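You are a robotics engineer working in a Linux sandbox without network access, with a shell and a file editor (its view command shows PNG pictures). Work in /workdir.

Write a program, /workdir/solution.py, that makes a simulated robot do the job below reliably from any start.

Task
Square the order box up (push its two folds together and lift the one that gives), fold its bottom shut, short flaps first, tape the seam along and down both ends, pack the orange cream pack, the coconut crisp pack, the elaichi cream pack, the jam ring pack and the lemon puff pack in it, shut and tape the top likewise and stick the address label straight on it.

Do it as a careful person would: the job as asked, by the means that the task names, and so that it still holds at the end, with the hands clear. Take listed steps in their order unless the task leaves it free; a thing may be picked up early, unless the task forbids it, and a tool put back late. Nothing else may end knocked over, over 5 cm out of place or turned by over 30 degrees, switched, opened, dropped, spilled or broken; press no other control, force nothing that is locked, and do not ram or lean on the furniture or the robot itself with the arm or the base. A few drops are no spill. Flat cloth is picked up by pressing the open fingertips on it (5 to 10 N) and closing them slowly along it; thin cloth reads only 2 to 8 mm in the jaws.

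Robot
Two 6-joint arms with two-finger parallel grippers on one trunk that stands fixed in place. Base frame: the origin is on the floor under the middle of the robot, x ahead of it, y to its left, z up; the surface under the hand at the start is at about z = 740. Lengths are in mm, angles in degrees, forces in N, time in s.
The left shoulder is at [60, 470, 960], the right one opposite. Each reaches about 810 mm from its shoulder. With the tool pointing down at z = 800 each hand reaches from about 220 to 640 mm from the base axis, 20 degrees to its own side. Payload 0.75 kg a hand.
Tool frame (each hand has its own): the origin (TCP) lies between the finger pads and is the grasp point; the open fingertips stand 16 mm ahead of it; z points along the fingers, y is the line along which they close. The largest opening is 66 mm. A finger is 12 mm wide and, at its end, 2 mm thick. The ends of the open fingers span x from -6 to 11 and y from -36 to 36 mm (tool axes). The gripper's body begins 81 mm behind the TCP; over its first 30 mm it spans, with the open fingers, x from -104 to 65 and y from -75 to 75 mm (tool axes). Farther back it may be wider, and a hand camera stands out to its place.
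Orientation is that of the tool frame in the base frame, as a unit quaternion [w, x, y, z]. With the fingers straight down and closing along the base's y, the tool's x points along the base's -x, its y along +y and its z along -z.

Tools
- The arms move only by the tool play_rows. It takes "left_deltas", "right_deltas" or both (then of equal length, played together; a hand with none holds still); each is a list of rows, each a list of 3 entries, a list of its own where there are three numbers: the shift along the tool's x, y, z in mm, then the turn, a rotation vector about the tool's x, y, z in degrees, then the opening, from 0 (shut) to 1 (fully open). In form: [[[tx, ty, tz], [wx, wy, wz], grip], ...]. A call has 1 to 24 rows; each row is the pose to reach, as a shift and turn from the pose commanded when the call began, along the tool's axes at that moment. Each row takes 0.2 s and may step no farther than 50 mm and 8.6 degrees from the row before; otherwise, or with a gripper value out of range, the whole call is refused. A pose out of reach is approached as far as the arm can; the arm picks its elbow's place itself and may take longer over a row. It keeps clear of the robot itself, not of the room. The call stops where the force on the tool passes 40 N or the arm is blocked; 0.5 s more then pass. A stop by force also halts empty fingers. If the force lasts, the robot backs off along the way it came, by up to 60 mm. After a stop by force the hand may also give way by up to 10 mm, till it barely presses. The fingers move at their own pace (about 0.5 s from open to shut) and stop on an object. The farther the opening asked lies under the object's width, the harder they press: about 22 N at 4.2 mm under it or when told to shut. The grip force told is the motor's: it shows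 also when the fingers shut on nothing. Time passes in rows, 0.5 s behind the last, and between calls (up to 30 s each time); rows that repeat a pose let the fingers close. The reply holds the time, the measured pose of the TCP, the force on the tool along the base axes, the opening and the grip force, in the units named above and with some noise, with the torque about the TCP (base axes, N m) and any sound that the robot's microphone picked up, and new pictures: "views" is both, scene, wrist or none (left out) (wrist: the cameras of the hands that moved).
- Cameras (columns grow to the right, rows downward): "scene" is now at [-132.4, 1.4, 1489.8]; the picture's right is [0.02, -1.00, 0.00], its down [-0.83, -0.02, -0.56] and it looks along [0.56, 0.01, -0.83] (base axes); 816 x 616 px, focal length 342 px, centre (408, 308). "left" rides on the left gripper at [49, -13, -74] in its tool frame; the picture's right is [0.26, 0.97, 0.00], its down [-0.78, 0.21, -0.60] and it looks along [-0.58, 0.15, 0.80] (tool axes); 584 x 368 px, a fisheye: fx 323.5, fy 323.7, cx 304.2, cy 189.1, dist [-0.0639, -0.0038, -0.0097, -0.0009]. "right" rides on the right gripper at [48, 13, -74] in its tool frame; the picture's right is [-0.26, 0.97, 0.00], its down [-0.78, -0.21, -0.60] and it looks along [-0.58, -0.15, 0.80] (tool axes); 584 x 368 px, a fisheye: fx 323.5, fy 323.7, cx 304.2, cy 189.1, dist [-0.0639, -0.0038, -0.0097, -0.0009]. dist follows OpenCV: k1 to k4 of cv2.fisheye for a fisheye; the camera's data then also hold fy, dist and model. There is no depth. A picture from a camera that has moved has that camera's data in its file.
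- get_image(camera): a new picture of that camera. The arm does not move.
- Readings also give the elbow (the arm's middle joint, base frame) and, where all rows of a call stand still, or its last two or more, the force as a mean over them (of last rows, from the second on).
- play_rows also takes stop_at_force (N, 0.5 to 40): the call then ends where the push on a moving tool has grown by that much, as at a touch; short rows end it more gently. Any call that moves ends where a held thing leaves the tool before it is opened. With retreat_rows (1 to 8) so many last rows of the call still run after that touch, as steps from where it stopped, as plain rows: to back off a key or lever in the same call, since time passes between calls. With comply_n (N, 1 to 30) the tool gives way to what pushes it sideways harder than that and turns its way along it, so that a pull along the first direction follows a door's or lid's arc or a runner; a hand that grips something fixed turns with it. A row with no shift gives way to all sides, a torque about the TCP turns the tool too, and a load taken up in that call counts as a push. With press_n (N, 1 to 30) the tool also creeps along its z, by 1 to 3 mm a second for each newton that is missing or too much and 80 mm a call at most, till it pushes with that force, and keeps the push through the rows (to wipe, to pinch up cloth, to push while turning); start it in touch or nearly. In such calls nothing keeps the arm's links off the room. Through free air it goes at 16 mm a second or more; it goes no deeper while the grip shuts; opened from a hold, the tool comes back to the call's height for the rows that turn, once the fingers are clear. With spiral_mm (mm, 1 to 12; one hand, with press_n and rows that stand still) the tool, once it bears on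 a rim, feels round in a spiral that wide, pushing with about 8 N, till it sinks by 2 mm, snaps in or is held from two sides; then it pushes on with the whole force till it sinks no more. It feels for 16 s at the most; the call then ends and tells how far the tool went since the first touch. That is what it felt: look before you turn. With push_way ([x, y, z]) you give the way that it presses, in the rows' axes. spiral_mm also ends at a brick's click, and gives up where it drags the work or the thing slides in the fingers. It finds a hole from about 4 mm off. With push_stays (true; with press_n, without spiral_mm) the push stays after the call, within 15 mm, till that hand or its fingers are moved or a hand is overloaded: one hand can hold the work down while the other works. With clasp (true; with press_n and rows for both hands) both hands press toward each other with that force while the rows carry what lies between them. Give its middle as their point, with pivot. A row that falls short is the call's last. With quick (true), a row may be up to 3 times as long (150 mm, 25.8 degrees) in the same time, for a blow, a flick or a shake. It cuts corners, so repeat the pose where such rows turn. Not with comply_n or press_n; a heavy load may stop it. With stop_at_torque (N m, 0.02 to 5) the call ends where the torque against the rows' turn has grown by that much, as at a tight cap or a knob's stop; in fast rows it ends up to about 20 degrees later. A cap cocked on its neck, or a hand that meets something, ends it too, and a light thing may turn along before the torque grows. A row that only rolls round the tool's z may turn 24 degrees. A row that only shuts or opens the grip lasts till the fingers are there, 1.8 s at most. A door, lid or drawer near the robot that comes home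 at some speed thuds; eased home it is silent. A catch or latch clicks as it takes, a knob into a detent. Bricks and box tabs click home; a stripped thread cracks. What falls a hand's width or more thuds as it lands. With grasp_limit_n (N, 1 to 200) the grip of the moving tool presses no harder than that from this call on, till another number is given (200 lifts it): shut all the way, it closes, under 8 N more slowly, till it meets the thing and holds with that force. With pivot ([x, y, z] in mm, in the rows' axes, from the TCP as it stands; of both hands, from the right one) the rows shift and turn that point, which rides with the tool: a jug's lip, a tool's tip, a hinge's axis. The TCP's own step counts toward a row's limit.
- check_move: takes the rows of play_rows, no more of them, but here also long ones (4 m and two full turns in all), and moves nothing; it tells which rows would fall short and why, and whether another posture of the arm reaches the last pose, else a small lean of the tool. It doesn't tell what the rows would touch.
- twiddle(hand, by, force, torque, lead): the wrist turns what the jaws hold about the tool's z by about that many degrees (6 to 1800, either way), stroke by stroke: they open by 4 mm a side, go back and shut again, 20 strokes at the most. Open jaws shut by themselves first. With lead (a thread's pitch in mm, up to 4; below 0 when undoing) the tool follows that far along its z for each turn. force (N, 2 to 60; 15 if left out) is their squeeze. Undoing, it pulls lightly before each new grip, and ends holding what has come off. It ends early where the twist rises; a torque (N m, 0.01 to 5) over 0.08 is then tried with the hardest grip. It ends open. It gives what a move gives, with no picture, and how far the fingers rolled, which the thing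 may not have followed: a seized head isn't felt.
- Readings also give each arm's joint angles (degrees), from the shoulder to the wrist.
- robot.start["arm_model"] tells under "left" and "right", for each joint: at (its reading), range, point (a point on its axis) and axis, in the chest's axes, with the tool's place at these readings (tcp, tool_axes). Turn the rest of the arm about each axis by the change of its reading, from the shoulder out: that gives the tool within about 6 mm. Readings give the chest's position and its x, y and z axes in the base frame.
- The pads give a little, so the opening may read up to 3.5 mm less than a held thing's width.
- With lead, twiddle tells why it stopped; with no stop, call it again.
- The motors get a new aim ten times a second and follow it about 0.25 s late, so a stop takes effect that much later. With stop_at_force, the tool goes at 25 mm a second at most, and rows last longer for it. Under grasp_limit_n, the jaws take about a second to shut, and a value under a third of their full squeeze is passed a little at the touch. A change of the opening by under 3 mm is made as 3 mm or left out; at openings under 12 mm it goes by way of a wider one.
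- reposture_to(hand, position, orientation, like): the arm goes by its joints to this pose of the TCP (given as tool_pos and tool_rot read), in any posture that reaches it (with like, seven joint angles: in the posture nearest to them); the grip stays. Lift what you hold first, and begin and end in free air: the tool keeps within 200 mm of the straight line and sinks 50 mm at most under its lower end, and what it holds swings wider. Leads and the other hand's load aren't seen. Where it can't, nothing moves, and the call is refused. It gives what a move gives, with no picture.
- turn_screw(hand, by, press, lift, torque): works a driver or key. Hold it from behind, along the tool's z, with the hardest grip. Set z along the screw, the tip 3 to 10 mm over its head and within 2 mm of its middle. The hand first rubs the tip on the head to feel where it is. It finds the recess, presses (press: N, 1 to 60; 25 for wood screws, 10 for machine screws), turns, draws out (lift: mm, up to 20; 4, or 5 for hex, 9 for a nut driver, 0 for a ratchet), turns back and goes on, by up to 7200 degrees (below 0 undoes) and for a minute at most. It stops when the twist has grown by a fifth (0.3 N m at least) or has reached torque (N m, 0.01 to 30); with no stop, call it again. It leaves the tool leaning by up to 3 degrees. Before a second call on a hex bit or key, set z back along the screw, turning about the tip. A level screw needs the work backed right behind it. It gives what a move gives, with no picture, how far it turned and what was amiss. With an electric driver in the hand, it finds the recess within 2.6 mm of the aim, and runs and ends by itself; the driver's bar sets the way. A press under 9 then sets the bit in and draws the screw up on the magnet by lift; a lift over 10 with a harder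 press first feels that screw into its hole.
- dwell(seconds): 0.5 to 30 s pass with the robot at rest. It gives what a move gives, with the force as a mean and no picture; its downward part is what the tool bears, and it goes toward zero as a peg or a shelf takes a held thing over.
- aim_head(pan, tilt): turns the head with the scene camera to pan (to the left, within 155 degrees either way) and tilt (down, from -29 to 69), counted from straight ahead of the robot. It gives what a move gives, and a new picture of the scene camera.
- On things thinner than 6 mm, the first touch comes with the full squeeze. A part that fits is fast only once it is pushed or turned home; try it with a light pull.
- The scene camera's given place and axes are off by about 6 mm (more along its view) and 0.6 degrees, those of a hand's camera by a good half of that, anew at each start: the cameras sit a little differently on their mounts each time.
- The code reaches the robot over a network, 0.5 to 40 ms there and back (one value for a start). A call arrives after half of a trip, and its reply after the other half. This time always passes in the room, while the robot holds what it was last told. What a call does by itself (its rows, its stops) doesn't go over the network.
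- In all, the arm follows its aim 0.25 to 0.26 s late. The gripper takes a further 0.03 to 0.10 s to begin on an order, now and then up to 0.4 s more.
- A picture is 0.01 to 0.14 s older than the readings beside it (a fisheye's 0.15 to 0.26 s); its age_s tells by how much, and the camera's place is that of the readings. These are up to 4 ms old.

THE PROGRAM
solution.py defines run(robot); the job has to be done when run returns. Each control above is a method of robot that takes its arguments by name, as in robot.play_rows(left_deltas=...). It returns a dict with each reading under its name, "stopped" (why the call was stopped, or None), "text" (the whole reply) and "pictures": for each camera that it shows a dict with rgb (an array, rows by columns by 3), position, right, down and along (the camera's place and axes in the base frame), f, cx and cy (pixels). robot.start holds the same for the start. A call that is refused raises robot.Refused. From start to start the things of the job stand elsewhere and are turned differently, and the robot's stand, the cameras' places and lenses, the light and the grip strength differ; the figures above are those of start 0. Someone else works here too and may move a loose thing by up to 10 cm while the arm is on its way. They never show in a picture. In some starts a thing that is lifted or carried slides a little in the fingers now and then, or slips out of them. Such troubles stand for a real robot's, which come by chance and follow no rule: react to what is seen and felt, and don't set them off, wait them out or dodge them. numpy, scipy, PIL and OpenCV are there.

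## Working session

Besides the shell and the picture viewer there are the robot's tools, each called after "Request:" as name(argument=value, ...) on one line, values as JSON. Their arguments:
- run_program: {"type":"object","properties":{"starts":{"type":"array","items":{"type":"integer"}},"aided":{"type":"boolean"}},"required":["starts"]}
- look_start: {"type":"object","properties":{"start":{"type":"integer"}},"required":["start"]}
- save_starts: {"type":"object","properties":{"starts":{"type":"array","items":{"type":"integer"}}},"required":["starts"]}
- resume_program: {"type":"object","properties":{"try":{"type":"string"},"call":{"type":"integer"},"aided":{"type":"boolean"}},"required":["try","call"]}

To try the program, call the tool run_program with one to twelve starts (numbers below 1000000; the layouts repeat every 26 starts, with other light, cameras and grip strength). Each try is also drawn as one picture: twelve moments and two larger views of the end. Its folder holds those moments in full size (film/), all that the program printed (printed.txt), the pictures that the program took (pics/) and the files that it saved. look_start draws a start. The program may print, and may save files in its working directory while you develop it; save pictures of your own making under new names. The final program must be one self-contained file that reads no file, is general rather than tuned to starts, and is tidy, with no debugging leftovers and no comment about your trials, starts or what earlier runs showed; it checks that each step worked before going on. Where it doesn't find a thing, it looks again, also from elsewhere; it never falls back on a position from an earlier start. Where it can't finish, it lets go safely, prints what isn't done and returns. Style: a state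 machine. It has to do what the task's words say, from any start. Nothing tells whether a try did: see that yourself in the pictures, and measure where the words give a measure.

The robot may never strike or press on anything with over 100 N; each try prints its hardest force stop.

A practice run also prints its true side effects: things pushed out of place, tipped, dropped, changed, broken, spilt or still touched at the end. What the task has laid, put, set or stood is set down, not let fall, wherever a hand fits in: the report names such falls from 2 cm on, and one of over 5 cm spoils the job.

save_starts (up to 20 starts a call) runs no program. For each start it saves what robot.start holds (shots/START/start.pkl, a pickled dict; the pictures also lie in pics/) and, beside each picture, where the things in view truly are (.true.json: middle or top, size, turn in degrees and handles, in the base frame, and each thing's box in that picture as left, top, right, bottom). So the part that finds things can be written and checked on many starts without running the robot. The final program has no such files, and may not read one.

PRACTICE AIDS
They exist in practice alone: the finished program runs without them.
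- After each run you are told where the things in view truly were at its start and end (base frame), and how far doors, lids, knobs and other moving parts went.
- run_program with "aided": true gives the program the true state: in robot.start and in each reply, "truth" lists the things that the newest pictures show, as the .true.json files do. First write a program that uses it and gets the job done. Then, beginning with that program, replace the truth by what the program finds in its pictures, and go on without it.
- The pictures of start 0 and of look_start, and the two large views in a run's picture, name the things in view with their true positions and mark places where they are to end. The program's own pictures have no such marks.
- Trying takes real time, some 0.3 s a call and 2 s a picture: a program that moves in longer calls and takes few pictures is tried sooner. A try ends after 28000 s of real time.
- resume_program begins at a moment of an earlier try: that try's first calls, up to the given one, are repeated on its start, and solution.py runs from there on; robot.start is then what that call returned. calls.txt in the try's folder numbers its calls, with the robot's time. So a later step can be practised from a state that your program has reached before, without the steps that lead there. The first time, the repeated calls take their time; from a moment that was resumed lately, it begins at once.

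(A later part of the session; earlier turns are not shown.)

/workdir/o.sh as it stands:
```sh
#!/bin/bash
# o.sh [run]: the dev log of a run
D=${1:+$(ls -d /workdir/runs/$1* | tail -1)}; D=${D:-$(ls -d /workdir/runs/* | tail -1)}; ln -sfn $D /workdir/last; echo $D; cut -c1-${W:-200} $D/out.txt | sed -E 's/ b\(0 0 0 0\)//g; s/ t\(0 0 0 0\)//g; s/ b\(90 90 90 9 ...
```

Request:
run_program(starts=[33,7,9,18,0,1,3,6,8,19,2,4], aided=true)

```text
start 33: the program ran to its end; ended at 1624 s after 1009 calls; force stops 0; side effects: none; picture: runs/097_start33/film.png
truly, at the start (base frame, mm): order box middle [406.0, 130.0, 742.0], turned -100.0 degrees; orange cream pack middle [321.0, 413.0, 766.0], turned -86.0 degrees; order box inside top [360.0, 138.0, 833.0], turned -100.0 degrees; coconut crisp pack middle [385.0, 422.0, 766.0], turned -89.0 degrees; elaichi cream pack middle [449.0, 420.0, 766.0], turned -85.0 degrees; jam ring pack middle [512.0, 429.0, 766.0], turned -88.0 degrees; lemon puff pack middle [577.0, 426.0, 766.0], turned -86.0 degrees; address label middle [660.0, -140.0, 815.0], turned -95.0 degrees; order box back wall middle [376.0, -48.0, 752.0], turned to 178.0 degrees (shut 90.0, open 0.0); order box back bottom flap middle [279.0, -31.0, 752.0], turned to 0.0 degrees (shut 90.0, open 0.0); order box back top flap middle [474.0, -64.0, 752.0], turned to 0.0 degrees (shut 90.0, open 0.0); order box front bottom flap middle [309.0, 146.0, 742.0], turned to 0.0 degrees (shut 90.0, open 0.0); order box left wall middle [413.0, 169.0, 749.0], turned to 2.0 degrees (shut 90.0, open 0.0); order box left bottom flap middle [319.0, 185.0, 749.0], turned to 0.0 degrees (shut 90.0, open 0.0); order box front top flap middle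 [504.0, 113.0, 742.0], turned to 0.0 degrees (shut 90.0, open 0.0); order box left top flap middle [507.0, 153.0, 749.0], turned to 0.0 degrees (shut 90.0, open 0.0)
truly, at the end (base frame, mm): order box middle [498.0, 41.0, 795.0], turned -90.0 degrees; lemon puff pack middle [415.0, 60.0, 809.0], turned 1.0 degrees; address label middle [452.0, 44.0, 850.0], turned 0.0 degrees; order tray middle [449.0, 423.0, 746.0], turned -87.0 degrees
truly, parts that move: order box back wall turns from 90 (shut) to 0 (open) degrees: 178 at the start, 45 to 178 on the way, 88.2 at the end; order box back bottom flap turns from 90 (shut) to 0 (open) degrees: 0 at the start, 0 to 90.3 on the way, 90 at the end; order box back top flap turns from 90 (shut) to 0 (open) degrees: 0 at the start, -0.5 to 90.3 on the way, 89.7 at the end; order box front bottom flap turns from 90 (shut) to 0 (open) degrees: 0 at the start, 0 to 90.3 on the way, 90 at the end; order box left wall turns from 90 (shut) to 0 (open) degrees: 2 at the start, 2 to 135 on the way, 91.8 at the end; order box left bottom flap turns from 90 (shut) to 0 (open) degrees: 0 at the start, -4.5 to 145 on the way, 89.7 at the end; order box front top flap turns from 90 (shut) to 0 (open) degrees: 0 at the start, -0.9 to 90.3 on the way, 90.1 at the end; order box left top flap turns from 90 (shut) to 0 (open) degrees: 0 at the start, -4.8 to 144.7 on the way, 89.9 at the end
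pack: the elaichi cream pack has been moved
The box is packed, taped and labelled.

start 7: the program ran to its end; ended at 1560 s after 974 calls; force stops 0; side effects: none; picture: runs/097_start7/film.png
truly, at the start (base frame, mm): order box middle [406.0, 130.0, 742.0], turned -100.0 degrees; orange cream pack middle [321.0, 413.0, 766.0], turned -86.0 degrees; order box inside top [360.0, 138.0, 833.0], turned -100.0 degrees; coconut crisp pack middle [385.0, 422.0, 766.0], turned -89.0 degrees; elaichi cream pack middle [449.0, 420.0, 766.0], turned -85.0 degrees; jam ring pack middle [512.0, 429.0, 766.0], turned -88.0 degrees; lemon puff pack middle [577.0, 426.0, 766.0], turned -86.0 degrees; address label middle [660.0, -140.0, 815.0], turned -95.0 degrees; order box back bottom flap middle [279.0, -31.0, 752.0], turned to 0.0 degrees (shut 90.0, open 0.0); order box back wall middle [376.0, -48.0, 752.0], turned to 178.0 degrees (shut 90.0, open 0.0); order box front bottom flap middle [309.0, 146.0, 742.0], turned to 0.0 degrees (shut 90.0, open 0.0); order box left bottom flap middle [319.0, 185.0, 749.0], turned to 0.0 degrees (shut 90.0, open 0.0); order tray middle [449.0, 423.0, 746.0], turned -87.0 degrees; order box left wall middle [413.0, 169.0, 749.0], turned to 2.0 degrees (shut 90.0, open 0.0); order box back top flap middle [474.0, -64.0, 752.0], turned to 0.0 degrees (shut 90.0, open 0.0); order box front top flap middle [504.0, 113.0, 742.0], turned to 0.0 degrees (shut 90.0, open 0.0)
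truly, at the end (base frame, mm): order box middle [499.0, 48.0, 795.0], turned -87.0 degrees; lemon puff pack middle [416.0, 58.0, 809.0], turned 3.0 degrees; address label middle [453.0, 48.0, 850.0], turned 3.0 degrees; order tray middle [449.0, 423.0, 746.0], turned -87.0 degrees
truly, parts that move: order box back bottom flap turns from 90 (shut) to 0 (open) degrees: 0 at the start, 0 to 90.3 on the way, 90 at the end; order box back wall turns from 90 (shut) to 0 (open) degrees: 178 at the start, 45 to 178 on the way, 88.3 at the end; order box front bottom flap turns from 90 (shut) to 0 (open) degrees: 0 at the start, 0 to 90.3 on the way, 90 at the end; order box left bottom flap turns from 90 (shut) to 0 (open) degrees: 0 at the start, -4.5 to 144.9 on the way, 89.7 at the end; order box left wall turns from 90 (shut) to 0 (open) degrees: 2 at the start, 2 to 135 on the way, 91.7 at the end; order box back top flap turns from 90 (shut) to 0 (open) degrees: 0 at the start, -2.4 to 90.3 on the way, 89.7 at the end; order box front top flap turns from 90 (shut) to 0 (open) degrees: 0 at the start, -0.9 to 90.3 on the way, 90.1 at the end; order box left top flap turns from 90 (shut) to 0 (open) degrees: 0 at the start, -5.6 to 144.6 on the way, 89.8 at the end
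The box is packed, taped and labelled.

start 9: the program ran to its end; ended at 1589 s after 993 calls; force stops 0; side effects: none; picture: runs/097_start9/film.png
truly, at the start (base frame, mm): orange cream pack middle [348.0, 369.0, 766.0], turned -89.0 degrees; order box inside top [416.0, 103.0, 833.0], turned -86.0 degrees; coconut crisp pack middle [412.0, 376.0, 766.0], turned -92.0 degrees; elaichi cream pack middle [476.0, 370.0, 766.0], turned -88.0 degrees; jam ring pack middle [540.0, 376.0, 766.0], turned -91.0 degrees; lemon puff pack middle [604.0, 370.0, 766.0], turned -89.0 degrees; address label middle [698.0, -192.0, 815.0], turned -89.0 degrees; order box back bottom flap middle [377.0, -80.0, 752.0], turned to 0.0 degrees (shut 90.0, open 0.0); order box front bottom flap middle [364.0, 100.0, 742.0], turned to 0.0 degrees (shut 90.0, open 0.0); order box back wall middle [475.0, -73.0, 752.0], turned to 178.0 degrees (shut 90.0, open 0.0); order box left bottom flap middle [365.0, 140.0, 749.0], turned to 0.0 degrees (shut 90.0, open 0.0); order box left wall middle [460.0, 147.0, 749.0], turned to 2.0 degrees (shut 90.0, open 0.0); order box back top flap middle [574.0, -66.0, 752.0], turned to 0.0 degrees (shut 90.0, open 0.0); order box front top flap middle [561.0, 113.0, 742.0], turned to 0.0 degrees (shut 90.0, open 0.0); order box left top flap middle [555.0, 153.0, 749.0], turned to 0.0 degrees (shut 90.0, open 0.0); red tape gun middle [469.0, -269.0, 769.0], turned -9.0 degrees
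truly, at the end (base frame, mm): order box middle [499.0, 33.0, 795.0], turned -89.0 degrees; lemon puff pack middle [415.0, 49.0, 809.0], turned 2.0 degrees; address label middle [451.0, 34.0, 851.0], turned 1.0 degrees; order tray middle [475.0, 374.0, 746.0], turned -90.0 degrees
truly, parts that move: order box back bottom flap turns from 90 (shut) to 0 (open) degrees: 0 at the start, 0 to 90.3 on the way, 90 at the end; order box front bottom flap turns from 90 (shut) to 0 (open) degrees: 0 at the start, 0 to 90.3 on the way, 90 at the end; order box back wall turns from 90 (shut) to 0 (open) degrees: 178 at the start, 45 to 178 on the way, 88.3 at the end; order box left bottom flap turns from 90 (shut) to 0 (open) degrees: 0 at the start, -4.8 to 145.2 on the way, 89.7 at the end; order box left wall turns from 90 (shut) to 0 (open) degrees: 2 at the start, 2 to 135 on the way, 91.7 at the end; order box back top flap turns from 90 (shut) to 0 (open) degrees: 0 at the start, -2.8 to 90.3 on the way, 89.7 at the end; order box front top flap turns from 90 (shut) to 0 (open) degrees: 0 at the start, -0.6 to 90.3 on the way, 90.1 at the end; order box left top flap turns from 90 (shut) to 0 (open) degrees: 0 at the start, -5.6 to 145 on the way, 89.9 at the end
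The box is packed, taped and labelled.

start 18: the program ran to its end; ended at 1485 s after 930 calls; force stops 0; side effects: none; picture: runs/097_start18/film.png
truly, at the start (base frame, mm): order box middle [407.0, 154.0, 742.0], turned -85.0 degrees; orange cream pack middle [316.0, 447.0, 766.0], turned -95.0 degrees; order box inside top [360.0, 150.0, 833.0], turned -85.0 degrees; coconut crisp pack middle [380.0, 446.0, 766.0], turned -98.0 degrees; elaichi cream pack middle [443.0, 433.0, 766.0], turned -94.0 degrees; jam ring pack middle [507.0, 432.0, 766.0], turned -97.0 degrees; lemon puff pack middle [570.0, 419.0, 766.0], turned -95.0 degrees; address label middle [672.0, -140.0, 815.0], turned -90.0 degrees; order box back bottom flap middle [324.0, -34.0, 752.0], turned to 0.0 degrees (shut 90.0, open 0.0); order box front bottom flap middle [308.0, 146.0, 742.0], turned to 0.0 degrees (shut 90.0, open 0.0); order box back wall middle [422.0, -25.0, 752.0], turned to 178.0 degrees (shut 90.0, open 0.0); order box left bottom flap middle [309.0, 186.0, 749.0], turned to 0.0 degrees (shut 90.0, open 0.0); order box left wall middle [403.0, 194.0, 749.0], turned to 2.0 degrees (shut 90.0, open 0.0); order tray middle [443.0, 436.0, 746.0], turned -96.0 degrees; order box back top flap middle [521.0, -16.0, 752.0], turned to 0.0 degrees (shut 90.0, open 0.0); order box front top flap middle [505.0, 163.0, 742.0], turned to 0.0 degrees (shut 90.0, open 0.0)
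truly, at the end (base frame, mm): order box middle [498.0, 30.0, 795.0], turned -92.0 degrees; jam ring pack middle [411.0, -16.0, 813.0], turned 0.0 degrees; lemon puff pack middle [415.0, 49.0, 809.0], turned 0.0 degrees; address label middle [449.0, 38.0, 851.0], turned -2.0 degrees; order tray middle [443.0, 436.0, 746.0], turned -96.0 degrees; red tape gun middle [421.0, -285.0, 769.0], turned 15.0 degrees
truly, parts that move: order box back bottom flap turns from 90 (shut) to 0 (open) degrees: 0 at the start, -1.4 to 90.3 on the way, 90 at the end; order box front bottom flap turns from 90 (shut) to 0 (open) degrees: 0 at the start, -1 to 90.3 on the way, 90 at the end; order box back wall turns from 90 (shut) to 0 (open) degrees: 178 at the start, 45 to 178 on the way, 88.3 at the end; order box left bottom flap turns from 90 (shut) to 0 (open) degrees: 0 at the start, -4.7 to 144.8 on the way, 89.9 at the end; order box left wall turns from 90 (shut) to 0 (open) degrees: 2 at the start, 2 to 135 on the way, 91.7 at the end; order box back top flap turns from 90 (shut) to 0 (open) degrees: 0 at the start, -1.5 to 90.3 on the way, 89.7 at the end; order box front top flap turns from 90 (shut) to 0 (open) degrees: 0 at the start, -0.4 to 90.3 on the way, 90.1 at the end; order box left top flap turns from 90 (shut) to 0 (open) degrees: 0 at the start, -5 to 144.7 on the way, 89.8 at the end
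The box is packed, taped and labelled.

start 0: the program ran to its end; ended at 2104 s after 1042 calls; force stops 0; side effects: order pack5 was dropped, not set down; picture: runs/097_start0/film.png
truly, at the start (base frame, mm): order box middle [471.0, 92.0, 742.0], turned -98.0 degrees; orange cream pack middle [373.0, 400.0, 766.0], turned -94.0 degrees; order box inside top [425.0, 98.0, 833.0], turned -98.0 degrees; coconut crisp pack middle [437.0, 400.0, 766.0], turned -97.0 degrees; elaichi cream pack middle [500.0, 389.0, 766.0], turned -93.0 degrees; jam ring pack middle [565.0, 389.0, 766.0], turned -96.0 degrees; lemon puff pack middle [628.0, 378.0, 766.0], turned -94.0 degrees; address label middle [687.0, -190.0, 815.0], turned -90.0 degrees; order box back bottom flap middle [350.0, -74.0, 752.0], turned to 0.0 degrees (shut 90.0, open 0.0); order box back wall middle [448.0, -87.0, 752.0], turned to 178.0 degrees (shut 90.0, open 0.0); order box front bottom flap middle [373.0, 105.0, 742.0], turned to 0.0 degrees (shut 90.0, open 0.0); order box left bottom flap middle [383.0, 144.0, 749.0], turned to 0.0 degrees (shut 90.0, open 0.0); order box left wall middle [477.0, 131.0, 749.0], turned to 2.0 degrees (shut 90.0, open 0.0); order box back top flap middle [546.0, -100.0, 752.0], turned to 0.0 degrees (shut 90.0, open 0.0); order tray middle [501.0, 392.0, 746.0], turned -95.0 degrees; order box front top flap middle [569.0, 79.0, 742.0], turned to 0.0 degrees (shut 90.0, open 0.0)
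truly, at the end (base frame, mm): order box middle [464.0, -19.0, 795.0], turned -30.0 degrees; coconut crisp pack middle [465.0, -113.0, 769.0], turned 62.0 degrees; jam ring pack middle [465.0, -116.0, 813.0], turned 62.0 degrees; address label middle [687.0, -190.0, 815.0], turned -90.0 degrees; order box back top flap middle [375.0, -174.0, 893.0], turned to 6.8 degrees (shut 90.0, open 0.0); order tray middle [501.0, 392.0, 746.0], turned -95.0 degrees
truly, parts that move: order box back bottom flap turns from 90 (shut) to 0 (open) degrees: 0 at the start, 0 to 90.3 on the way, 90 at the end; order box back wall turns from 90 (shut) to 0 (open) degrees: 178 at the start, 45 to 178 on the way, 90.1 at the end; order box front bottom flap turns from 90 (shut) to 0 (open) degrees: 0 at the start, 0 to 90.3 on the way, 90 at the end; order box left bottom flap turns from 90 (shut) to 0 (open) degrees: 0 at the start, -4.7 to 145.2 on the way, 89.7 at the end; order box left wall turns from 90 (shut) to 0 (open) degrees: 2 at the start, 2 to 135 on the way, 89.9 at the end; order box back top flap turns from 90 (shut) to 0 (open) degrees: 0 at the start, -1 to 18.1 on the way, 6.8 at the end; order box front top flap turns from 90 (shut) to 0 (open) degrees: 0 at the start, -0.9 to 32 on the way, 14.7 at the end; order box left top flap turns from 90 (shut) to 0 (open) degrees: 0 at the start, -5.5 to 135.7 on the way, 82.4 at the end
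pack: stopped (left hand): the held thing left the tool
pack: dropped on purpose
The lemon puff pack has fallen into the box and stays as it lies.
shut_flaps: stopped in row 6 (left hand): the arm was blocked (hand on something outside)
shut_flaps: stopped in row 13 (left hand): the arm was blocked (hand on something outside)
shut_flaps: the box is not to be seen
shut_flaps: the box is not to be seen
shut_flaps: the box is not to be seen
shut_flaps: stopped in row 13 (left hand): the arm was blocked (hand on something outside)
shut_flaps: the box is not to be seen
shut_flaps: the box is not to be seen
Not done: shut and tape its top, stick the label on straight, put the tape gun back

start 1: the program ran to its end; ended at 1280 s after 772 calls; force stops 0; side effects: order pack4 was dropped, not set down; picture: runs/097_start1/film.png
truly, at the start (base frame, mm): order box middle [421.0, 104.0, 742.0], turned -84.0 degrees; orange cream pack middle [313.0, 355.0, 766.0], turned -84.0 degrees; order box inside top [374.0, 99.0, 833.0], turned -84.0 degrees; coconut crisp pack middle [376.0, 367.0, 766.0], turned -87.0 degrees; elaichi cream pack middle [440.0, 367.0, 766.0], turned -83.0 degrees; jam ring pack middle [503.0, 379.0, 766.0], turned -86.0 degrees; lemon puff pack middle [568.0, 379.0, 766.0], turned -84.0 degrees; address label middle [637.0, -190.0, 815.0], turned -90.0 degrees; order box back bottom flap middle [340.0, -85.0, 752.0], turned to 0.0 degrees (shut 90.0, open 0.0); order box back wall middle [438.0, -75.0, 752.0], turned to 178.0 degrees (shut 90.0, open 0.0); order box front bottom flap middle [322.0, 94.0, 742.0], turned to 0.0 degrees (shut 90.0, open 0.0); order box left bottom flap middle [322.0, 135.0, 749.0],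 turned to 0.0 degrees (shut 90.0, open 0.0); order box left wall middle [417.0, 144.0, 749.0], turned to 2.0 degrees (shut 90.0, open 0.0); order tray middle [440.0, 370.0, 746.0], turned -85.0 degrees; order box back top flap middle [537.0, -65.0, 752.0], turned to 0.0 degrees (shut 90.0, open 0.0); order box front top flap middle [519.0, 114.0, 742.0], turned to 0.0 degrees (shut 90.0, open 0.0)
truly, at the end (base frame, mm): order box middle [520.0, -203.0, 795.0], turned -55.0 degrees; orange cream pack middle [510.0, -339.0, 769.0], turned 35.0 degrees; coconut crisp pack middle [484.0, -299.0, 769.0], turned 36.0 degrees; lemon puff pack middle [462.0, -248.0, 809.0], turned 37.0 degrees; address label middle [637.0, -190.0, 815.0], turned -90.0 degrees; order box back top flap middle [371.0, -308.0, 894.0], turned to 1.4 degrees (shut 90.0, open 0.0); order box back wall middle [370.0, -308.0, 795.0], turned to 89.7 degrees (shut 90.0, open 0.0); order box right top flap middle [497.0, -328.0, 861.0], turned to 68.3 degrees (shut 90.0, open 0.0); order tray middle [440.0, 370.0, 746.0], turned -85.0 degrees; order box right wall middle [521.0, -363.0, 795.0], turned to 90.3 degrees (shut 90.0, open 0.0); order box left top flap middle [394.0, -184.0, 856.0], turned to 74.8 degrees (shut 90.0, open 0.0)
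truly, parts that move: order box back bottom flap turns from 90 (shut) to 0 (open) degrees: 0 at the start, 0 to 90.3 on the way, 90 at the end; order box back wall turns from 90 (shut) to 0 (open) degrees: 178 at the start, 45 to 178 on the way, 89.7 at the end; order box front bottom flap turns from 90 (shut) to 0 (open) degrees: 0 at the start, 0 to 90.3 on the way, 90 at the end; order box left bottom flap turns from 90 (shut) to 0 (open) degrees: 0 at the start, -5 to 144.6 on the way, 89.7 at the end; order box left wall turns from 90 (shut) to 0 (open) degrees: 2 at the start, 2 to 135 on the way, 90.3 at the end; order box back top flap turns from 90 (shut) to 0 (open) degrees: 0 at the start, -1.4 to 8.3 on the way, 1.4 at the end; order box front top flap turns from 90 (shut) to 0 (open) degrees: 0 at the start, -0.7 to 10.4 on the way, 0.9 at the end; order box left top flap turns from 90 (shut) to 0 (open) degrees: 0 at the start, -5.5 to 124.7 on the way, 74.8 at the end
pack: dropped on purpose
The jam ring pack has fallen into the box and stays as it lies.
shut_flaps: stopped in row 7 (left hand): the held thing left the tool
shut_flaps: stopped (right hand): the held thing left the tool
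shut_flaps: the left arm has no posture for [445. -89. 899.]
shut_flaps: the left arm has no posture for [444. -89. 899.]
shut_flaps: the left arm has no posture for [444. -89. 899.]
shut_flaps: the left arm has no posture for [444. -89. 899.]
shut_flaps: the left arm has no posture for [444. -89. 899.]
shut_flaps: the left arm has no posture for [444. -89. 899.]
Not done: shut and tape its top, stick the label on straight, put the tape gun back

start 3: the program ran to its end; ended at 1173 s after 775 calls; force stops 0; side effects: order pack2 was dropped, not set down; coconut crisp pack was let fall 18 cm into its place; picture: runs/097_start3/film.png
truly, at the start (base frame, mm): order box middle [458.0, 117.0, 742.0], turned -89.0 degrees; orange cream pack middle [378.0, 402.0, 766.0], turned -94.0 degrees; order box inside top [411.0, 117.0, 833.0], turned -89.0 degrees; coconut crisp pack middle [442.0, 402.0, 766.0], turned -97.0 degrees; elaichi cream pack middle [505.0, 390.0, 766.0], turned -93.0 degrees; jam ring pack middle [569.0, 391.0, 766.0], turned -96.0 degrees; lemon puff pack middle [633.0, 379.0, 766.0], turned -94.0 degrees; address label middle [698.0, -193.0, 815.0], turned -91.0 degrees; order box back bottom flap middle [362.0, -64.0, 752.0], turned to 0.0 degrees (shut 90.0, open 0.0); order box front bottom flap middle [359.0, 116.0, 742.0], turned to 0.0 degrees (shut 90.0, open 0.0); order box left bottom flap middle [362.0, 156.0, 749.0], turned to 0.0 degrees (shut 90.0, open 0.0); order box back wall middle [460.0, -63.0, 752.0], turned to 178.0 degrees (shut 90.0, open 0.0); order box left wall middle [457.0, 157.0, 749.0], turned to 2.0 degrees (shut 90.0, open 0.0); order box back top flap middle [559.0, -61.0,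 752.0], turned to 0.0 degrees (shut 90.0, open 0.0); order box front top flap middle [557.0, 119.0, 742.0], turned to 0.0 degrees (shut 90.0, open 0.0); order tray middle [505.0, 393.0, 746.0], turned -95.0 degrees
truly, at the end (base frame, mm): order box middle [473.0, 43.0, 795.0], turned -88.0 degrees; orange cream pack middle [394.0, -28.0, 769.0], turned 3.0 degrees; order box inside top [381.0, 40.0, 748.0], turned -88.0 degrees; coconut crisp pack middle [382.0, 28.0, 769.0], turned 2.0 degrees; elaichi cream pack middle [505.0, 390.0, 766.0], turned -93.0 degrees; jam ring pack middle [569.0, 391.0, 766.0], turned -96.0 degrees; lemon puff pack middle [633.0, 379.0, 766.0], turned -94.0 degrees; address label middle [698.0, -193.0, 815.0], turned -91.0 degrees; order box left top flap middle [376.0, 175.0, 890.0], turned to -0.5 degrees (shut 90.0, open 0.0)
truly, parts that move: order box back bottom flap turns from 90 (shut) to 0 (open) degrees: 0 at the start, 0 to 90.3 on the way, 90 at the end; order box front bottom flap turns from 90 (shut) to 0 (open) degrees: 0 at the start, 0 to 90.3 on the way, 90 at the end; order box left bottom flap turns from 90 (shut) to 0 (open) degrees: 0 at the start, -4.5 to 145.1 on the way, 89.7 at the end; order box back wall turns from 90 (shut) to 0 (open) degrees: 178 at the start, 45 to 178 on the way, 88.1 at the end; order box left wall turns from 90 (shut) to 0 (open) degrees: 2 at the start, 2 to 135 on the way, 91.9 at the end; order box back top flap turns from 90 (shut) to 0 (open) degrees: 0 at the start, -0.8 to 1.4 on the way, 1.3 at the end; order box front top flap turns from 90 (shut) to 0 (open) degrees: 0 at the start, -0.4 to 1.8 on the way, -0.1 at the end; order box left top flap turns from 90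 (shut) to 0 (open) degrees: 0 at the start, -0.5 to 0 on the way, -0.5 at the end
tape_seam: the tape gun has slid down in the jaws
pack: dropped on purpose
pack: the coconut crisp pack is not in the jaws
pack: stopped in row 3 (left hand): the held thing left the tool
pack: the coconut crisp pack is not in the jaws
pack: stopped in row 4 (left hand): the held thing left the tool
pack: the coconut crisp pack is not in the jaws
pack: stopped in row 4 (left hand): the held thing left the tool
pack: the coconut crisp pack is not in the jaws
Not done: pack the coconut crisp pack, pack the elaichi cream pack, pack the jam ring pack, pack the lemon puff pack, shut and tape its top, stick the label on straight, put the tape gun back

start 6: the program ran to its end; ended at 1703 s after 1081 calls; force stops 0; side effects: order pack3 was dropped, not set down; elaichi cream pack was let fall 20 cm into its place; picture: runs/097_start6/film.png
truly, at the start (base frame, mm): order box middle [422.0, 193.0, 742.0], turned -88.0 degrees; orange cream pack middle [325.0, 427.0, 766.0], turned -84.0 degrees; order box inside top [375.0, 192.0, 833.0], turned -88.0 degrees; coconut crisp pack middle [388.0, 439.0, 766.0], turned -87.0 degrees; elaichi cream pack middle [452.0, 438.0, 766.0], turned -83.0 degrees; jam ring pack middle [515.0, 450.0, 766.0], turned -86.0 degrees; lemon puff pack middle [580.0, 450.0, 766.0], turned -84.0 degrees; address label middle [637.0, -140.0, 815.0], turned -90.0 degrees; order box back bottom flap middle [328.0, 10.0, 752.0], turned to 0.0 degrees (shut 90.0, open 0.0); order box back wall middle [427.0, 13.0, 752.0], turned to 178.0 degrees (shut 90.0, open 0.0); order box front bottom flap middle [323.0, 190.0, 742.0], turned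 to 0.0 degrees (shut 90.0, open 0.0); order box left bottom flap middle [326.0, 231.0, 749.0], turned to 0.0 degrees (shut 90.0, open 0.0); order box left wall middle [421.0, 233.0, 749.0], turned to 2.0 degrees (shut 90.0, open 0.0); order box back top flap middle [526.0, 16.0, 752.0], turned to 0.0 degrees (shut 90.0, open 0.0); order tray middle [452.0, 441.0, 746.0], turned -85.0 degrees; order box left top flap middle [516.0, 236.0, 749.0], turned to 0.0 degrees (shut 90.0, open 0.0)
truly, at the end (base frame, mm): order box middle [500.0, 43.0, 795.0], turned -92.0 degrees; lemon puff pack middle [411.0, 61.0, 809.0], turned 0.0 degrees; address label middle [454.0, 50.0, 851.0], turned -3.0 degrees; order tray middle [452.0, 441.0, 746.0], turned -85.0 degrees
truly, parts that move: order box back bottom flap turns from 90 (shut) to 0 (open) degrees: 0 at the start, -1.6 to 90.3 on the way, 90 at the end; order box back wall turns from 90 (shut) to 0 (open) degrees: 178 at the start, 45 to 178 on the way, 88.5 at the end; order box front bottom flap turns from 90 (shut) to 0 (open) degrees: 0 at the start, -1.6 to 90.3 on the way, 90 at the end; order box left bottom flap turns from 90 (shut) to 0 (open) degrees: 0 at the start, -4.2 to 145.1 on the way, 89.7 at the end; order box left wall turns from 90 (shut) to 0 (open) degrees: 2 at the start, 2 to 135 on the way, 91.5 at the end; order box back top flap turns from 90 (shut) to 0 (open) degrees: 0 at the start, -1.3 to 90.3 on the way, 89.7 at the end; order box left top flap turns from 90 (shut) to 0 (open) degrees: 0 at the start, -5.4 to 145 on the way, 89.8 at the end; order box front top flap turns from 90 (shut) to 0 (open) degrees: 0 at the start, -0.7 to 90.3 on the way, 90.1 at the end
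Tape is missing: down last end
pack: dropped on purpose
The box is packed, taped and labelled.

start 8: the program ran to its end; ended at 2205 s after 1025 calls; force stops 0; side effects: order pack4 was dropped, not set down; picture: runs/097_start8/film.png
truly, at the start (base frame, mm): order box middle [454.0, 101.0, 742.0], turned -86.0 degrees; orange cream pack middle [377.0, 357.0, 766.0], turned -81.0 degrees; order box inside top [407.0, 98.0, 833.0], turned -86.0 degrees; coconut crisp pack middle [440.0, 371.0, 766.0], turned -84.0 degrees; elaichi cream pack middle [504.0, 374.0, 766.0], turned -80.0 degrees; jam ring pack middle [567.0, 388.0, 766.0], turned -83.0 degrees; lemon puff pack middle [631.0, 391.0, 766.0], turned -81.0 degrees; address label middle [680.0, -188.0, 815.0], turned -90.0 degrees; order box front bottom flap middle [356.0, 94.0, 742.0], turned to 0.0 degrees (shut 90.0, open 0.0); order box left bottom flap middle [357.0, 134.0, 749.0], turned to 0.0 degrees (shut 90.0, open 0.0); order box back bottom flap middle [367.0, -85.0, 752.0], turned to 0.0 degrees (shut 90.0, open 0.0); order box left wall middle [452.0, 141.0, 749.0], turned to 2.0 degrees (shut 90.0, open 0.0); order box back wall middle [466.0, -79.0, 752.0], turned to 178.0 degrees (shut 90.0, open 0.0); order tray middle [504.0, 377.0, 746.0], turned -82.0 degrees; order box front top flap middle [553.0, 107.0, 742.0], turned to 0.0 degrees (shut 90.0, open 0.0); order box left top flap middle [546.0, 147.0, 749.0], turned to 0.0 degrees (shut 90.0, open 0.0)
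truly, at the end (base frame, mm): order box middle [547.0, -314.0, 795.0], turned -114.0 degrees; jam ring pack middle [521.0, -186.0, 769.0], turned -24.0 degrees; lemon puff pack middle [504.0, -231.0, 769.0], turned -25.0 degrees; address label middle [680.0, -188.0, 815.0], turned -90.0 degrees; order box right top flap middle [427.0, -357.0, 861.0], turned to 67.9 degrees (shut 90.0, open 0.0); order box right wall middle [409.0, -395.0, 795.0], turned to 90.6 degrees (shut 90.0, open 0.0); order box back top flap middle [380.0, -236.0, 894.0], turned to -0.0 degrees (shut 90.0, open 0.0); order box front top flap middle [547.0, -314.0, 894.0], turned to -0.5 degrees (shut 90.0, open 0.0); order box back wall middle [380.0, -236.0, 795.0], turned to 89.4 degrees (shut 90.0, open 0.0)
truly, parts that move: order box front bottom flap turns from 90 (shut) to 0 (open) degrees: 0 at the start, 0 to 90.3 on the way, 90 at the end; order box left bottom flap turns from 90 (shut) to 0 (open) degrees: 0 at the start, -5.3 to 144.9 on the way, 89.7 at the end; order box back bottom flap turns from 90 (shut) to 0 (open) degrees: 0 at the start, 0 to 90.3 on the way, 90 at the end; order box left wall turns from 90 (shut) to 0 (open) degrees: 2 at the start, 2 to 135 on the way, 90.6 at the end; order box back wall turns from 90 (shut) to 0 (open) degrees: 178 at the start, 45 to 178 on the way, 89.4 at the end; order box front top flap turns from 90 (shut) to 0 (open) degrees: 0 at the start, -5.9 to 6.1 on the way, -0.5 at the end; order box left top flap turns from 90 (shut) to 0 (open) degrees: 0 at the start, -6.6 to 124.8 on the way, 74.3 at the end; order box back top flap turns from 90 (shut) to 0 (open) degrees: 0 at the start, -3.2 to 5.6 on the way, -0 at the end
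pack: dropped on purpose
The jam ring pack has fallen into the box and stays as it lies.
shut_flaps: stopped in row 22 (left hand): the held thing left the tool
shut_flaps: the box is not to be seen
shut_flaps: the box is not to be seen
shut_flaps: the box is not to be seen
shut_flaps: stopped (right hand): the held thing left the tool
shut_flaps: the box is not to be seen
shut_flaps: the box is not to be seen
shut_flaps: the box is not to be seen
Not done: shut and tape its top, stick the label on straight, put the tape gun back

start 19: the program ran to its end; ended at 2159 s after 1070 calls; force stops 1, the hardest at 42 N; side effects: none; picture: runs/097_start19/film.png
truly, at the start (base frame, mm): orange cream pack middle [304.0, 422.0, 766.0], turned -86.0 degrees; order box inside top [365.0, 172.0, 833.0], turned -97.0 degrees; coconut crisp pack middle [367.0, 432.0, 766.0], turned -89.0 degrees; elaichi cream pack middle [431.0, 430.0, 766.0], turned -85.0 degrees; jam ring pack middle [495.0, 439.0, 766.0], turned -88.0 degrees; lemon puff pack middle [559.0, 437.0, 766.0], turned -86.0 degrees; address label middle [674.0, -142.0, 815.0], turned -89.0 degrees; order box back bottom flap middle [290.0, 0.0, 752.0], turned to 0.0 degrees (shut 90.0, open 0.0); order box back wall middle [388.0, -13.0, 752.0], turned to 178.0 degrees (shut 90.0, open 0.0); order box front bottom flap middle [313.0, 178.0, 742.0], turned to 0.0 degrees (shut 90.0, open 0.0); order box left bottom flap middle [322.0, 218.0, 749.0], turned to 0.0 degrees (shut 90.0, open 0.0); order box back top flap middle [486.0, -25.0, 752.0], turned to 0.0 degrees (shut 90.0, open 0.0); order box left wall middle [417.0, 206.0, 749.0], turned to 2.0 degrees (shut 90.0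, open 0.0); order box front top flap middle [510.0, 153.0, 742.0], turned to 0.0 degrees (shut 90.0, open 0.0); order box left top flap middle [511.0, 193.0, 749.0], turned to 0.0 degrees (shut 90.0, open 0.0); red tape gun middle [428.0, -232.0, 769.0], turned 24.0 degrees
truly, at the end (base frame, mm): order box middle [380.0, -51.0, 795.0], turned -25.0 degrees; orange cream pack middle [441.0, -170.0, 769.0], turned 64.0 degrees; coconut crisp pack middle [401.0, -145.0, 769.0], turned 64.0 degrees; jam ring pack middle [352.0, -148.0, 794.0], turned 64.0 degrees; address label middle [674.0, -142.0, 815.0], turned -89.0 degrees; order box back top flap middle [300.0, -216.0, 894.0], turned to 1.3 degrees (shut 90.0, open 0.0); order tray middle [431.0, 433.0, 746.0], turned -87.0 degrees; order box back wall middle [300.0, -216.0, 795.0], turned to 89.6 degrees (shut 90.0, open 0.0)
truly, parts that move: order box back bottom flap turns from 90 (shut) to 0 (open) degrees: 0 at the start, 0 to 90.3 on the way, 90 at the end; order box back wall turns from 90 (shut) to 0 (open) degrees: 178 at the start, 45 to 178 on the way, 89.6 at the end; order box front bottom flap turns from 90 (shut) to 0 (open) degrees: 0 at the start, 0 to 90.3 on the way, 90 at the end; order box left bottom flap turns from 90 (shut) to 0 (open) degrees: 0 at the start, -4.6 to 145.3 on the way, 89.7 at the end; order box back top flap turns from 90 (shut) to 0 (open) degrees: 0 at the start, -2 to 3.2 on the way, 1.3 at the end; order box left wall turns from 90 (shut) to 0 (open) degrees: 2 at the start, 2 to 135 on the way, 90.4 at the end; order box front top flap turns from 90 (shut) to 0 (open) degrees: 0 at the start, -0.3 to 4.9 on the way, 1.3 at the end; order box left top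 flap turns from 90 (shut) to 0 (open) degrees: 0 at the start, -5.4 to 97.2 on the way, 57.8 at the end
pack: dropped on purpose
shut_flaps: stopped in row 15 (right hand): the force on the tool passed its limit at 42 N (the readings are from after the stop)
shut_flaps: the box is not to be seen
shut_flaps: the box is not to be seen
shut_flaps: the box is not to be seen
shut_flaps: the box is not to be seen
shut_flaps: the box is not to be seen
shut_flaps: the box is not to be seen
shut_flaps: the box is not to be seen
Not done: shut and tape its top, stick the label on straight, put the tape gun back

start 2: the program ran to its end; ended at 2521 s after 1721 calls; force stops 0; side effects: none; picture: runs/097_start2/film.png
truly, at the start (base frame, mm): order box middle [467.0, 104.0, 742.0], turned -82.0 degrees; orange cream pack middle [367.0, 371.0, 766.0], turned -84.0 degrees; order box inside top [420.0, 97.0, 833.0], turned -82.0 degrees; coconut crisp pack middle [431.0, 382.0, 766.0], turned -87.0 degrees; elaichi cream pack middle [495.0, 381.0, 766.0], turned -83.0 degrees; jam ring pack middle [558.0, 393.0, 766.0], turned -86.0 degrees; lemon puff pack middle [622.0, 392.0, 766.0], turned -84.0 degrees; address label middle [700.0, -188.0, 815.0], turned -91.0 degrees; order box back bottom flap middle [394.0, -88.0, 752.0], turned to 0.0 degrees (shut 90.0, open 0.0); order box front bottom flap middle [369.0, 90.0, 742.0], turned to 0.0 degrees (shut 90.0, open 0.0); order box left bottom flap middle [367.0, 130.0, 749.0], turned to 0.0 degrees (shut 90.0, open 0.0); order box back wall middle [492.0, -74.0, 752.0], turned to 178.0 degrees (shut 90.0, open 0.0); order box left wall middle [461.0, 143.0, 749.0], turned to 2.0 degrees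 (shut 90.0, open 0.0); order tray middle [495.0, 384.0, 746.0], turned -85.0 degrees; order box back top flap middle [590.0, -60.0, 752.0], turned to 0.0 degrees (shut 90.0, open 0.0); order box front top flap middle [564.0, 118.0, 742.0], turned to 0.0 degrees (shut 90.0, open 0.0)
truly, at the end (base frame, mm): lemon puff pack middle [420.0, 49.0, 809.0], turned -1.0 degrees; address label middle [461.0, 39.0, 851.0], turned -1.0 degrees; red tape gun middle [456.0, -336.0, 769.0], turned -3.0 degrees
truly, parts that move: order box back bottom flap turns from 90 (shut) to 0 (open) degrees: 0 at the start, -1.5 to 90.3 on the way, 90 at the end; order box front bottom flap turns from 90 (shut) to 0 (open) degrees: 0 at the start, -1.5 to 90.3 on the way, 90 at the end; order box left bottom flap turns from 90 (shut) to 0 (open) degrees: 0 at the start, -4.4 to 144.9 on the way, 89.7 at the end; order box back wall turns from 90 (shut) to 0 (open) degrees: 178 at the start, 45 to 178 on the way, 88.3 at the end; order box left wall turns from 90 (shut) to 0 (open) degrees: 2 at the start, 2 to 135 on the way, 91.7 at the end; order box back top flap turns from 90 (shut) to 0 (open) degrees: 0 at the start, -0.9 to 90.3 on the way, 85.8 at the end; order box front top flap turns from 90 (shut) to 0 (open) degrees: 0 at the start, -0.5 to 90.3 on the way, 89.9 at the end; order box left top flap turns from 90 (shut) to 0 (open) degrees: 0 at the start, -5.3 to 144.6 on the way, 89.7 at the end
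tape_seam: stopped (right hand): the held thing left the tool
tape_seam: stopped (right hand): the held thing left the tool
pack: dropped on purpose
pack: the elaichi cream pack has been moved
Tape is missing: up first end, down last end
Tape is missing: up first end
Tape is missing: up first end
Tape is missing: up first end
tape_seam: stopped (right hand): the held thing left the tool
The box is packed, taped and labelled.

start 4: the program ran to its end; ended at 1203 s after 836 calls; force stops 0; side effects: order pack1 was dropped, not set down; orange cream pack was let fall 31 cm into its place; picture: runs/097_start4/film.png
truly, at the start (base frame, mm): order box middle [454.0, 129.0, 742.0], turned -93.0 degrees; orange cream pack middle [364.0, 377.0, 766.0], turned -88.0 degrees; order box inside top [407.0, 131.0, 833.0], turned -93.0 degrees; coconut crisp pack middle [428.0, 385.0, 766.0], turned -91.0 degrees; elaichi cream pack middle [492.0, 381.0, 766.0], turned -87.0 degrees; jam ring pack middle [556.0, 388.0, 766.0], turned -90.0 degrees; lemon puff pack middle [620.0, 384.0, 766.0], turned -88.0 degrees; address label middle [687.0, -190.0, 815.0], turned -90.0 degrees; order box back bottom flap middle [346.0, -46.0, 752.0], turned to 0.0 degrees (shut 90.0, open 0.0); order box front bottom flap middle [355.0, 134.0, 742.0], turned to 0.0 degrees (shut 90.0, open 0.0); order box left bottom flap middle [361.0, 173.0, 749.0], turned to 0.0 degrees (shut 90.0, open 0.0); order box back wall middle [445.0, -51.0, 752.0], turned to 178.0 degrees (shut 90.0, open 0.0); order box left wall middle [456.0, 169.0, 749.0], turned to 2.0 degrees (shut 90.0, open 0.0); order tray middle [492.0, 384.0, 746.0], turned -89.0 degrees; order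 box back top flap middle [543.0, -56.0, 752.0], turned to 0.0 degrees (shut 90.0, open 0.0); order box front top flap middle [553.0, 124.0, 742.0], turned to 0.0 degrees (shut 90.0, open 0.0)
truly, at the end (base frame, mm): order box middle [474.0, 27.0, 795.0], turned -90.0 degrees; orange cream pack middle [333.0, 642.0, 762.0], turned -13.0 degrees; order box inside top [382.0, 28.0, 748.0], turned -90.0 degrees; coconut crisp pack middle [427.0, 388.0, 766.0], turned -90.0 degrees; elaichi cream pack middle [492.0, 380.0, 766.0], turned -86.0 degrees; jam ring pack middle [556.0, 388.0, 766.0], turned -89.0 degrees; lemon puff pack middle [620.0, 384.0, 766.0], turned -87.0 degrees; address label middle [687.0, -190.0, 815.0], turned -90.0 degrees; order box left top flap middle [382.0, 163.0, 890.0], turned to 0.0 degrees (shut 90.0, open 0.0); order tray middle [492.0, 383.0, 746.0], turned -88.0 degrees
truly, parts that move: order box back bottom flap turns from 90 (shut) to 0 (open) degrees: 0 at the start, -0.7 to 90.3 on the way, 90 at the end; order box front bottom flap turns from 90 (shut) to 0 (open) degrees: 0 at the start, -0.7 to 90.3 on the way, 90.1 at the end; order box left bottom flap turns from 90 (shut) to 0 (open) degrees: 0 at the start, -5.2 to 145 on the way, 89.8 at the end; order box back wall turns from 90 (shut) to 0 (open) degrees: 178 at the start, 45.2 to 178 on the way, 88.1 at the end; order box left wall turns from 90 (shut) to 0 (open) degrees: 2 at the start, 2 to 134.8 on the way, 91.9 at the end; order box back top flap turns from 90 (shut) to 0 (open) degrees: 0 at the start, -2.2 to 1.7 on the way, 0.6 at the end; order box front top flap turns from 90 (shut) to 0 (open) degrees: 0 at the start, -0.8 to 0.9 on the way, 0.1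 at the end; order box left top flap turns from 90 (shut) to 0 (open) degrees: 0 at the start, 0 to 0 on the way, 0 at the end
pack: stopped (left hand): the held thing left the tool
pack: stopped in row 3 (left hand): the held thing left the tool
pack: the orange cream pack has slipped out
pack: the orange cream pack is not to be seen
pack: the orange cream pack is not to be seen
pack: the orange cream pack is not to be seen
pack: the orange cream pack is not to be seen
pack: the orange cream pack is not to be seen
Not done: pack the orange cream pack, pack the coconut crisp pack, pack the elaichi cream pack, pack the jam ring pack, pack the lemon puff pack, shut and tape its top, stick the label on straight, put the tape gun back
```

```bash
cd /workdir; for s in 0 1 3 6 8 19 2 4; do echo "--- $s"; ./o.sh 097_start$s >/dev/null; grep -A9 "DROP" last/out.txt | grep -v "!! at\|see_box" | sed -E 's/ b\(90 90 90 90\)//g' | cut -c1-190; done; for s in 33 7 9 18; do grep -A1 start_long_flap runs/097_start$s/out.txt | cut -c1-170| sed -E 's/ b\(90 90 90 90\)//g'; done
```

```text
--- 0
  !! DROP 632 lemon puff pack (-5 80 0) (369 132 769) yaw6.0 tilt0 [365.4 33.1 yaw95.7 r0 s92 t(0 -1 1 0)]
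  !! 632 pack: dropped on purpose
== 637 pack try1 t=1012 real=1371 [364.5 34.9 yaw95.1 r0 s90 t(0 -1 0 0)]
      647 fit yellow (372 128 789) 6 share 0.61 off (6 -1 0)
    647 see_pack lemon puff pack (372 128 789) 6.5 T(369 132 769) yaw6.0 tilt0
      654 fit yellow (369 130 789) 6 share 0.58 off (4 -1 0)
      654 fit yellow (373 124 789) 6 share 0.59 off (7 -1 0)
    654 closely lemon puff pack (371 131 764) 6 T(369 132 769) yaw6.0 tilt0
--- 1
  !! DROP 585 jam ring pack (-15 0 0) (377 22 796) yaw-1.0 tilt45 [382.0 34.5 yaw91.4 r0 s92 t(0 0 1 0)]
  !! 585 pack: dropped on purpose
== 591 pack try1 t=967 real=1242 [381.5 36.3 yaw90.9 r0 s90 t(0 0 0 0)]
      601 fit red (375 25 789) -2 share 0.57 off (0 0 0)
    601 see_pack jam ring pack (375 25 789) -1.8 T(377 22 796) yaw-1.0 tilt45
      608 fit red (373 25 789) 0 share 0.55 off (0 1 0)
      608 fit red (376 27 789) 0 share 0.55 off (2 -1 0)
    608 closely jam ring pack (375 26 764) 0 T(377 22 796) yaw-1.0 tilt45
--- 3
--- 6
  !! DROP 656 elaichi cream pack (11 0 0) (404 39 766) yaw1.0 tilt0 [384.0 33.8 yaw90.2 r0 s92 t(0 0 1 0)]
  !! 656 pack: dropped on purpose
== 662 pack try1 t=1075 real=1401 [383.5 35.3 yaw89.6 r0 s90 t(0 0 0 0)]
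      672 fit green (396 40 789) 2 share 0.40 off (0 -1 0)
    672 see_pack elaichi cream pack (396 40 789) 1.5 T(404 39 766) yaw1.0 tilt0
      679 fit green (399 45 789) 2 share 0.47 off (4 0 0)
      679 fit green (396 38 789) 2 share 0.32 off (1 1 0)
    679 closely elaichi cream pack (398 41 764) 2 T(404 39 766) yaw1.0 tilt0
--- 8
  !! DROP 583 jam ring pack (-21 80 0) (381 117 769) yaw15.0 tilt0 [379.7 34.5 yaw91.0 r0 s92 t(0 0 0 0)]
  !! 583 pack: dropped on purpose
== 588 pack try1 t=972 real=1195 [379.3 36.0 yaw90.7 r0 s90 t(0 0 0 0)]
      598 fit red (380 114 789) 15 share 0.46 off (-2 1 0)
    598 see_pack jam ring pack (380 114 789) 15.0 T(381 117 769) yaw15.0 tilt0
      605 fit red (379 117 789) 16 share 0.47 off (6 -1 0)
      605 fit red (381 113 789) 12 share 0.47 off (-1 0 0)
    605 closely jam ring pack (381 117 764) 12 T(381 117 769) yaw15.0 tilt0
--- 19
  !! DROP 585 jam ring pack (-15 0 0) (377 22 796) yaw-1.0 tilt45 [382.0 34.5 yaw91.4 r0 s92 t(0 0 1 0)]
  !! 585 pack: dropped on purpose
== 591 pack try1 t=967 real=1242 [381.5 36.3 yaw90.9 r0 s90 t(0 0 0 0)]
      601 fit red (375 25 789) -2 share 0.57 off (0 0 0)
    601 see_pack jam ring pack (375 25 789) -1.8 T(377 22 796) yaw-1.0 tilt45
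      608 fit red (373 25 789) 0 share 0.55 off (0 1 0)
      608 fit red (376 27 789) 0 share 0.55 off (2 -1 0)
    608 closely jam ring pack (375 26 764) 0 T(377 22 796) yaw-1.0 tilt45
--- 2
  !! DROP 590 orange cream pack (-3 40 0) (394 -4 769) yaw1.0 tilt180 [383.6 38.0 yaw91.2 r0 s92 t(0 0 0 1)]
  !! 590 pack: dropped on purpose
== 595 pack try1 t=949 real=1223 [383.3 40.0 yaw90.7 r0 s90 t(0 0 0 0)]
      605 fit orange (394 -3 789) 1 share 0.44 off (6 0 0)
    605 see_pack orange cream pack (394 -3 789) 0.8 T(394 -4 769) yaw1.0 tilt180
      612 fit orange (394 2 789) 2 share 0.45 off (8 0 0)
      612 fit orange (393 -6 789) 2 share 0.47 off (6 1 0)
    612 closely orange cream pack (394 -5 764) 2 T(394 -4 769) yaw1.0 tilt180
--- 4
    688 start_long_flap [378.6 -113.8 yaw139.7 r0 s90 t(0 88 0 90)] T[378.4 -115.4 yaw139.8 r0 s92 t(34 88 1 95)]
    698 start_long_flap [364.3 -129.5 yaw146.2 r0 s90 t(52 88 0 88)] T[364.4 -130.7 yaw147.5 r0 s92 t(34 89 51 88)]
    706 see_box [363.4 -125.5 yaw148.7 r0 s90 t(90 90 90 90)] c0.15 T[363.5 -127.5 yaw149.0 r0 s92 t(90 90 90 90)]
    652 start_long_flap [376.2 -120.4 yaw140.6 r0 s90 t(0 88 0 90)] T[374.6 -122.7 yaw140.4 r0 s92 t(32 88 1 95)]
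    662 start_long_flap [362.6 -131.5 yaw144.1 r0 s90 t(52 88 0 88)] T[361.6 -133.7 yaw145.4 r0 s92 t(33 89 53 88)]
    670 see_box [355.2 -117.8 yaw150.8 r0 s90 t(90 90 90 90)] c0.15 T[355.8 -120.0 yaw151.5 r0 s92 t(90 90 90 90)]
    667 start_long_flap [378.9 -114.5 yaw139.2 r0 s90 t(0 88 0 90)] T[377.2 -116.2 yaw139.2 r0 s92 t(33 88 1 95)]
    677 start_long_flap [362.5 -130.6 yaw145.0 r0 s90 t(52 88 0 88)] T[362.0 -131.3 yaw145.6 r0 s92 t(34 89 50 88)]
    685 see_box [358.9 -122.4 yaw150.8 r0 s90 t(90 90 90 90)] c0.14 T[358.4 -123.9 yaw150.4 r0 s92 t(90 90 90 90)]
    662 start_long_flap [377.2 -111.6 yaw139.7 r0 s90 t(0 88 0 90)] T[379.6 -110.8 yaw140.0 r0 s92 t(36 88 1 95)]
    672 start_long_flap [363.5 -125.9 yaw145.6 r0 s90 t(52 88 0 88)] T[366.8 -124.2 yaw147.1 r0 s92 t(35 89 49 88)]
    680 see_box [362.1 -124.3 yaw146.3 r0 s90 t(90 90 90 90)] c0.15 T[366.5 -123.5 yaw147.5 r0 s92 t(90 90 90 90)]
```

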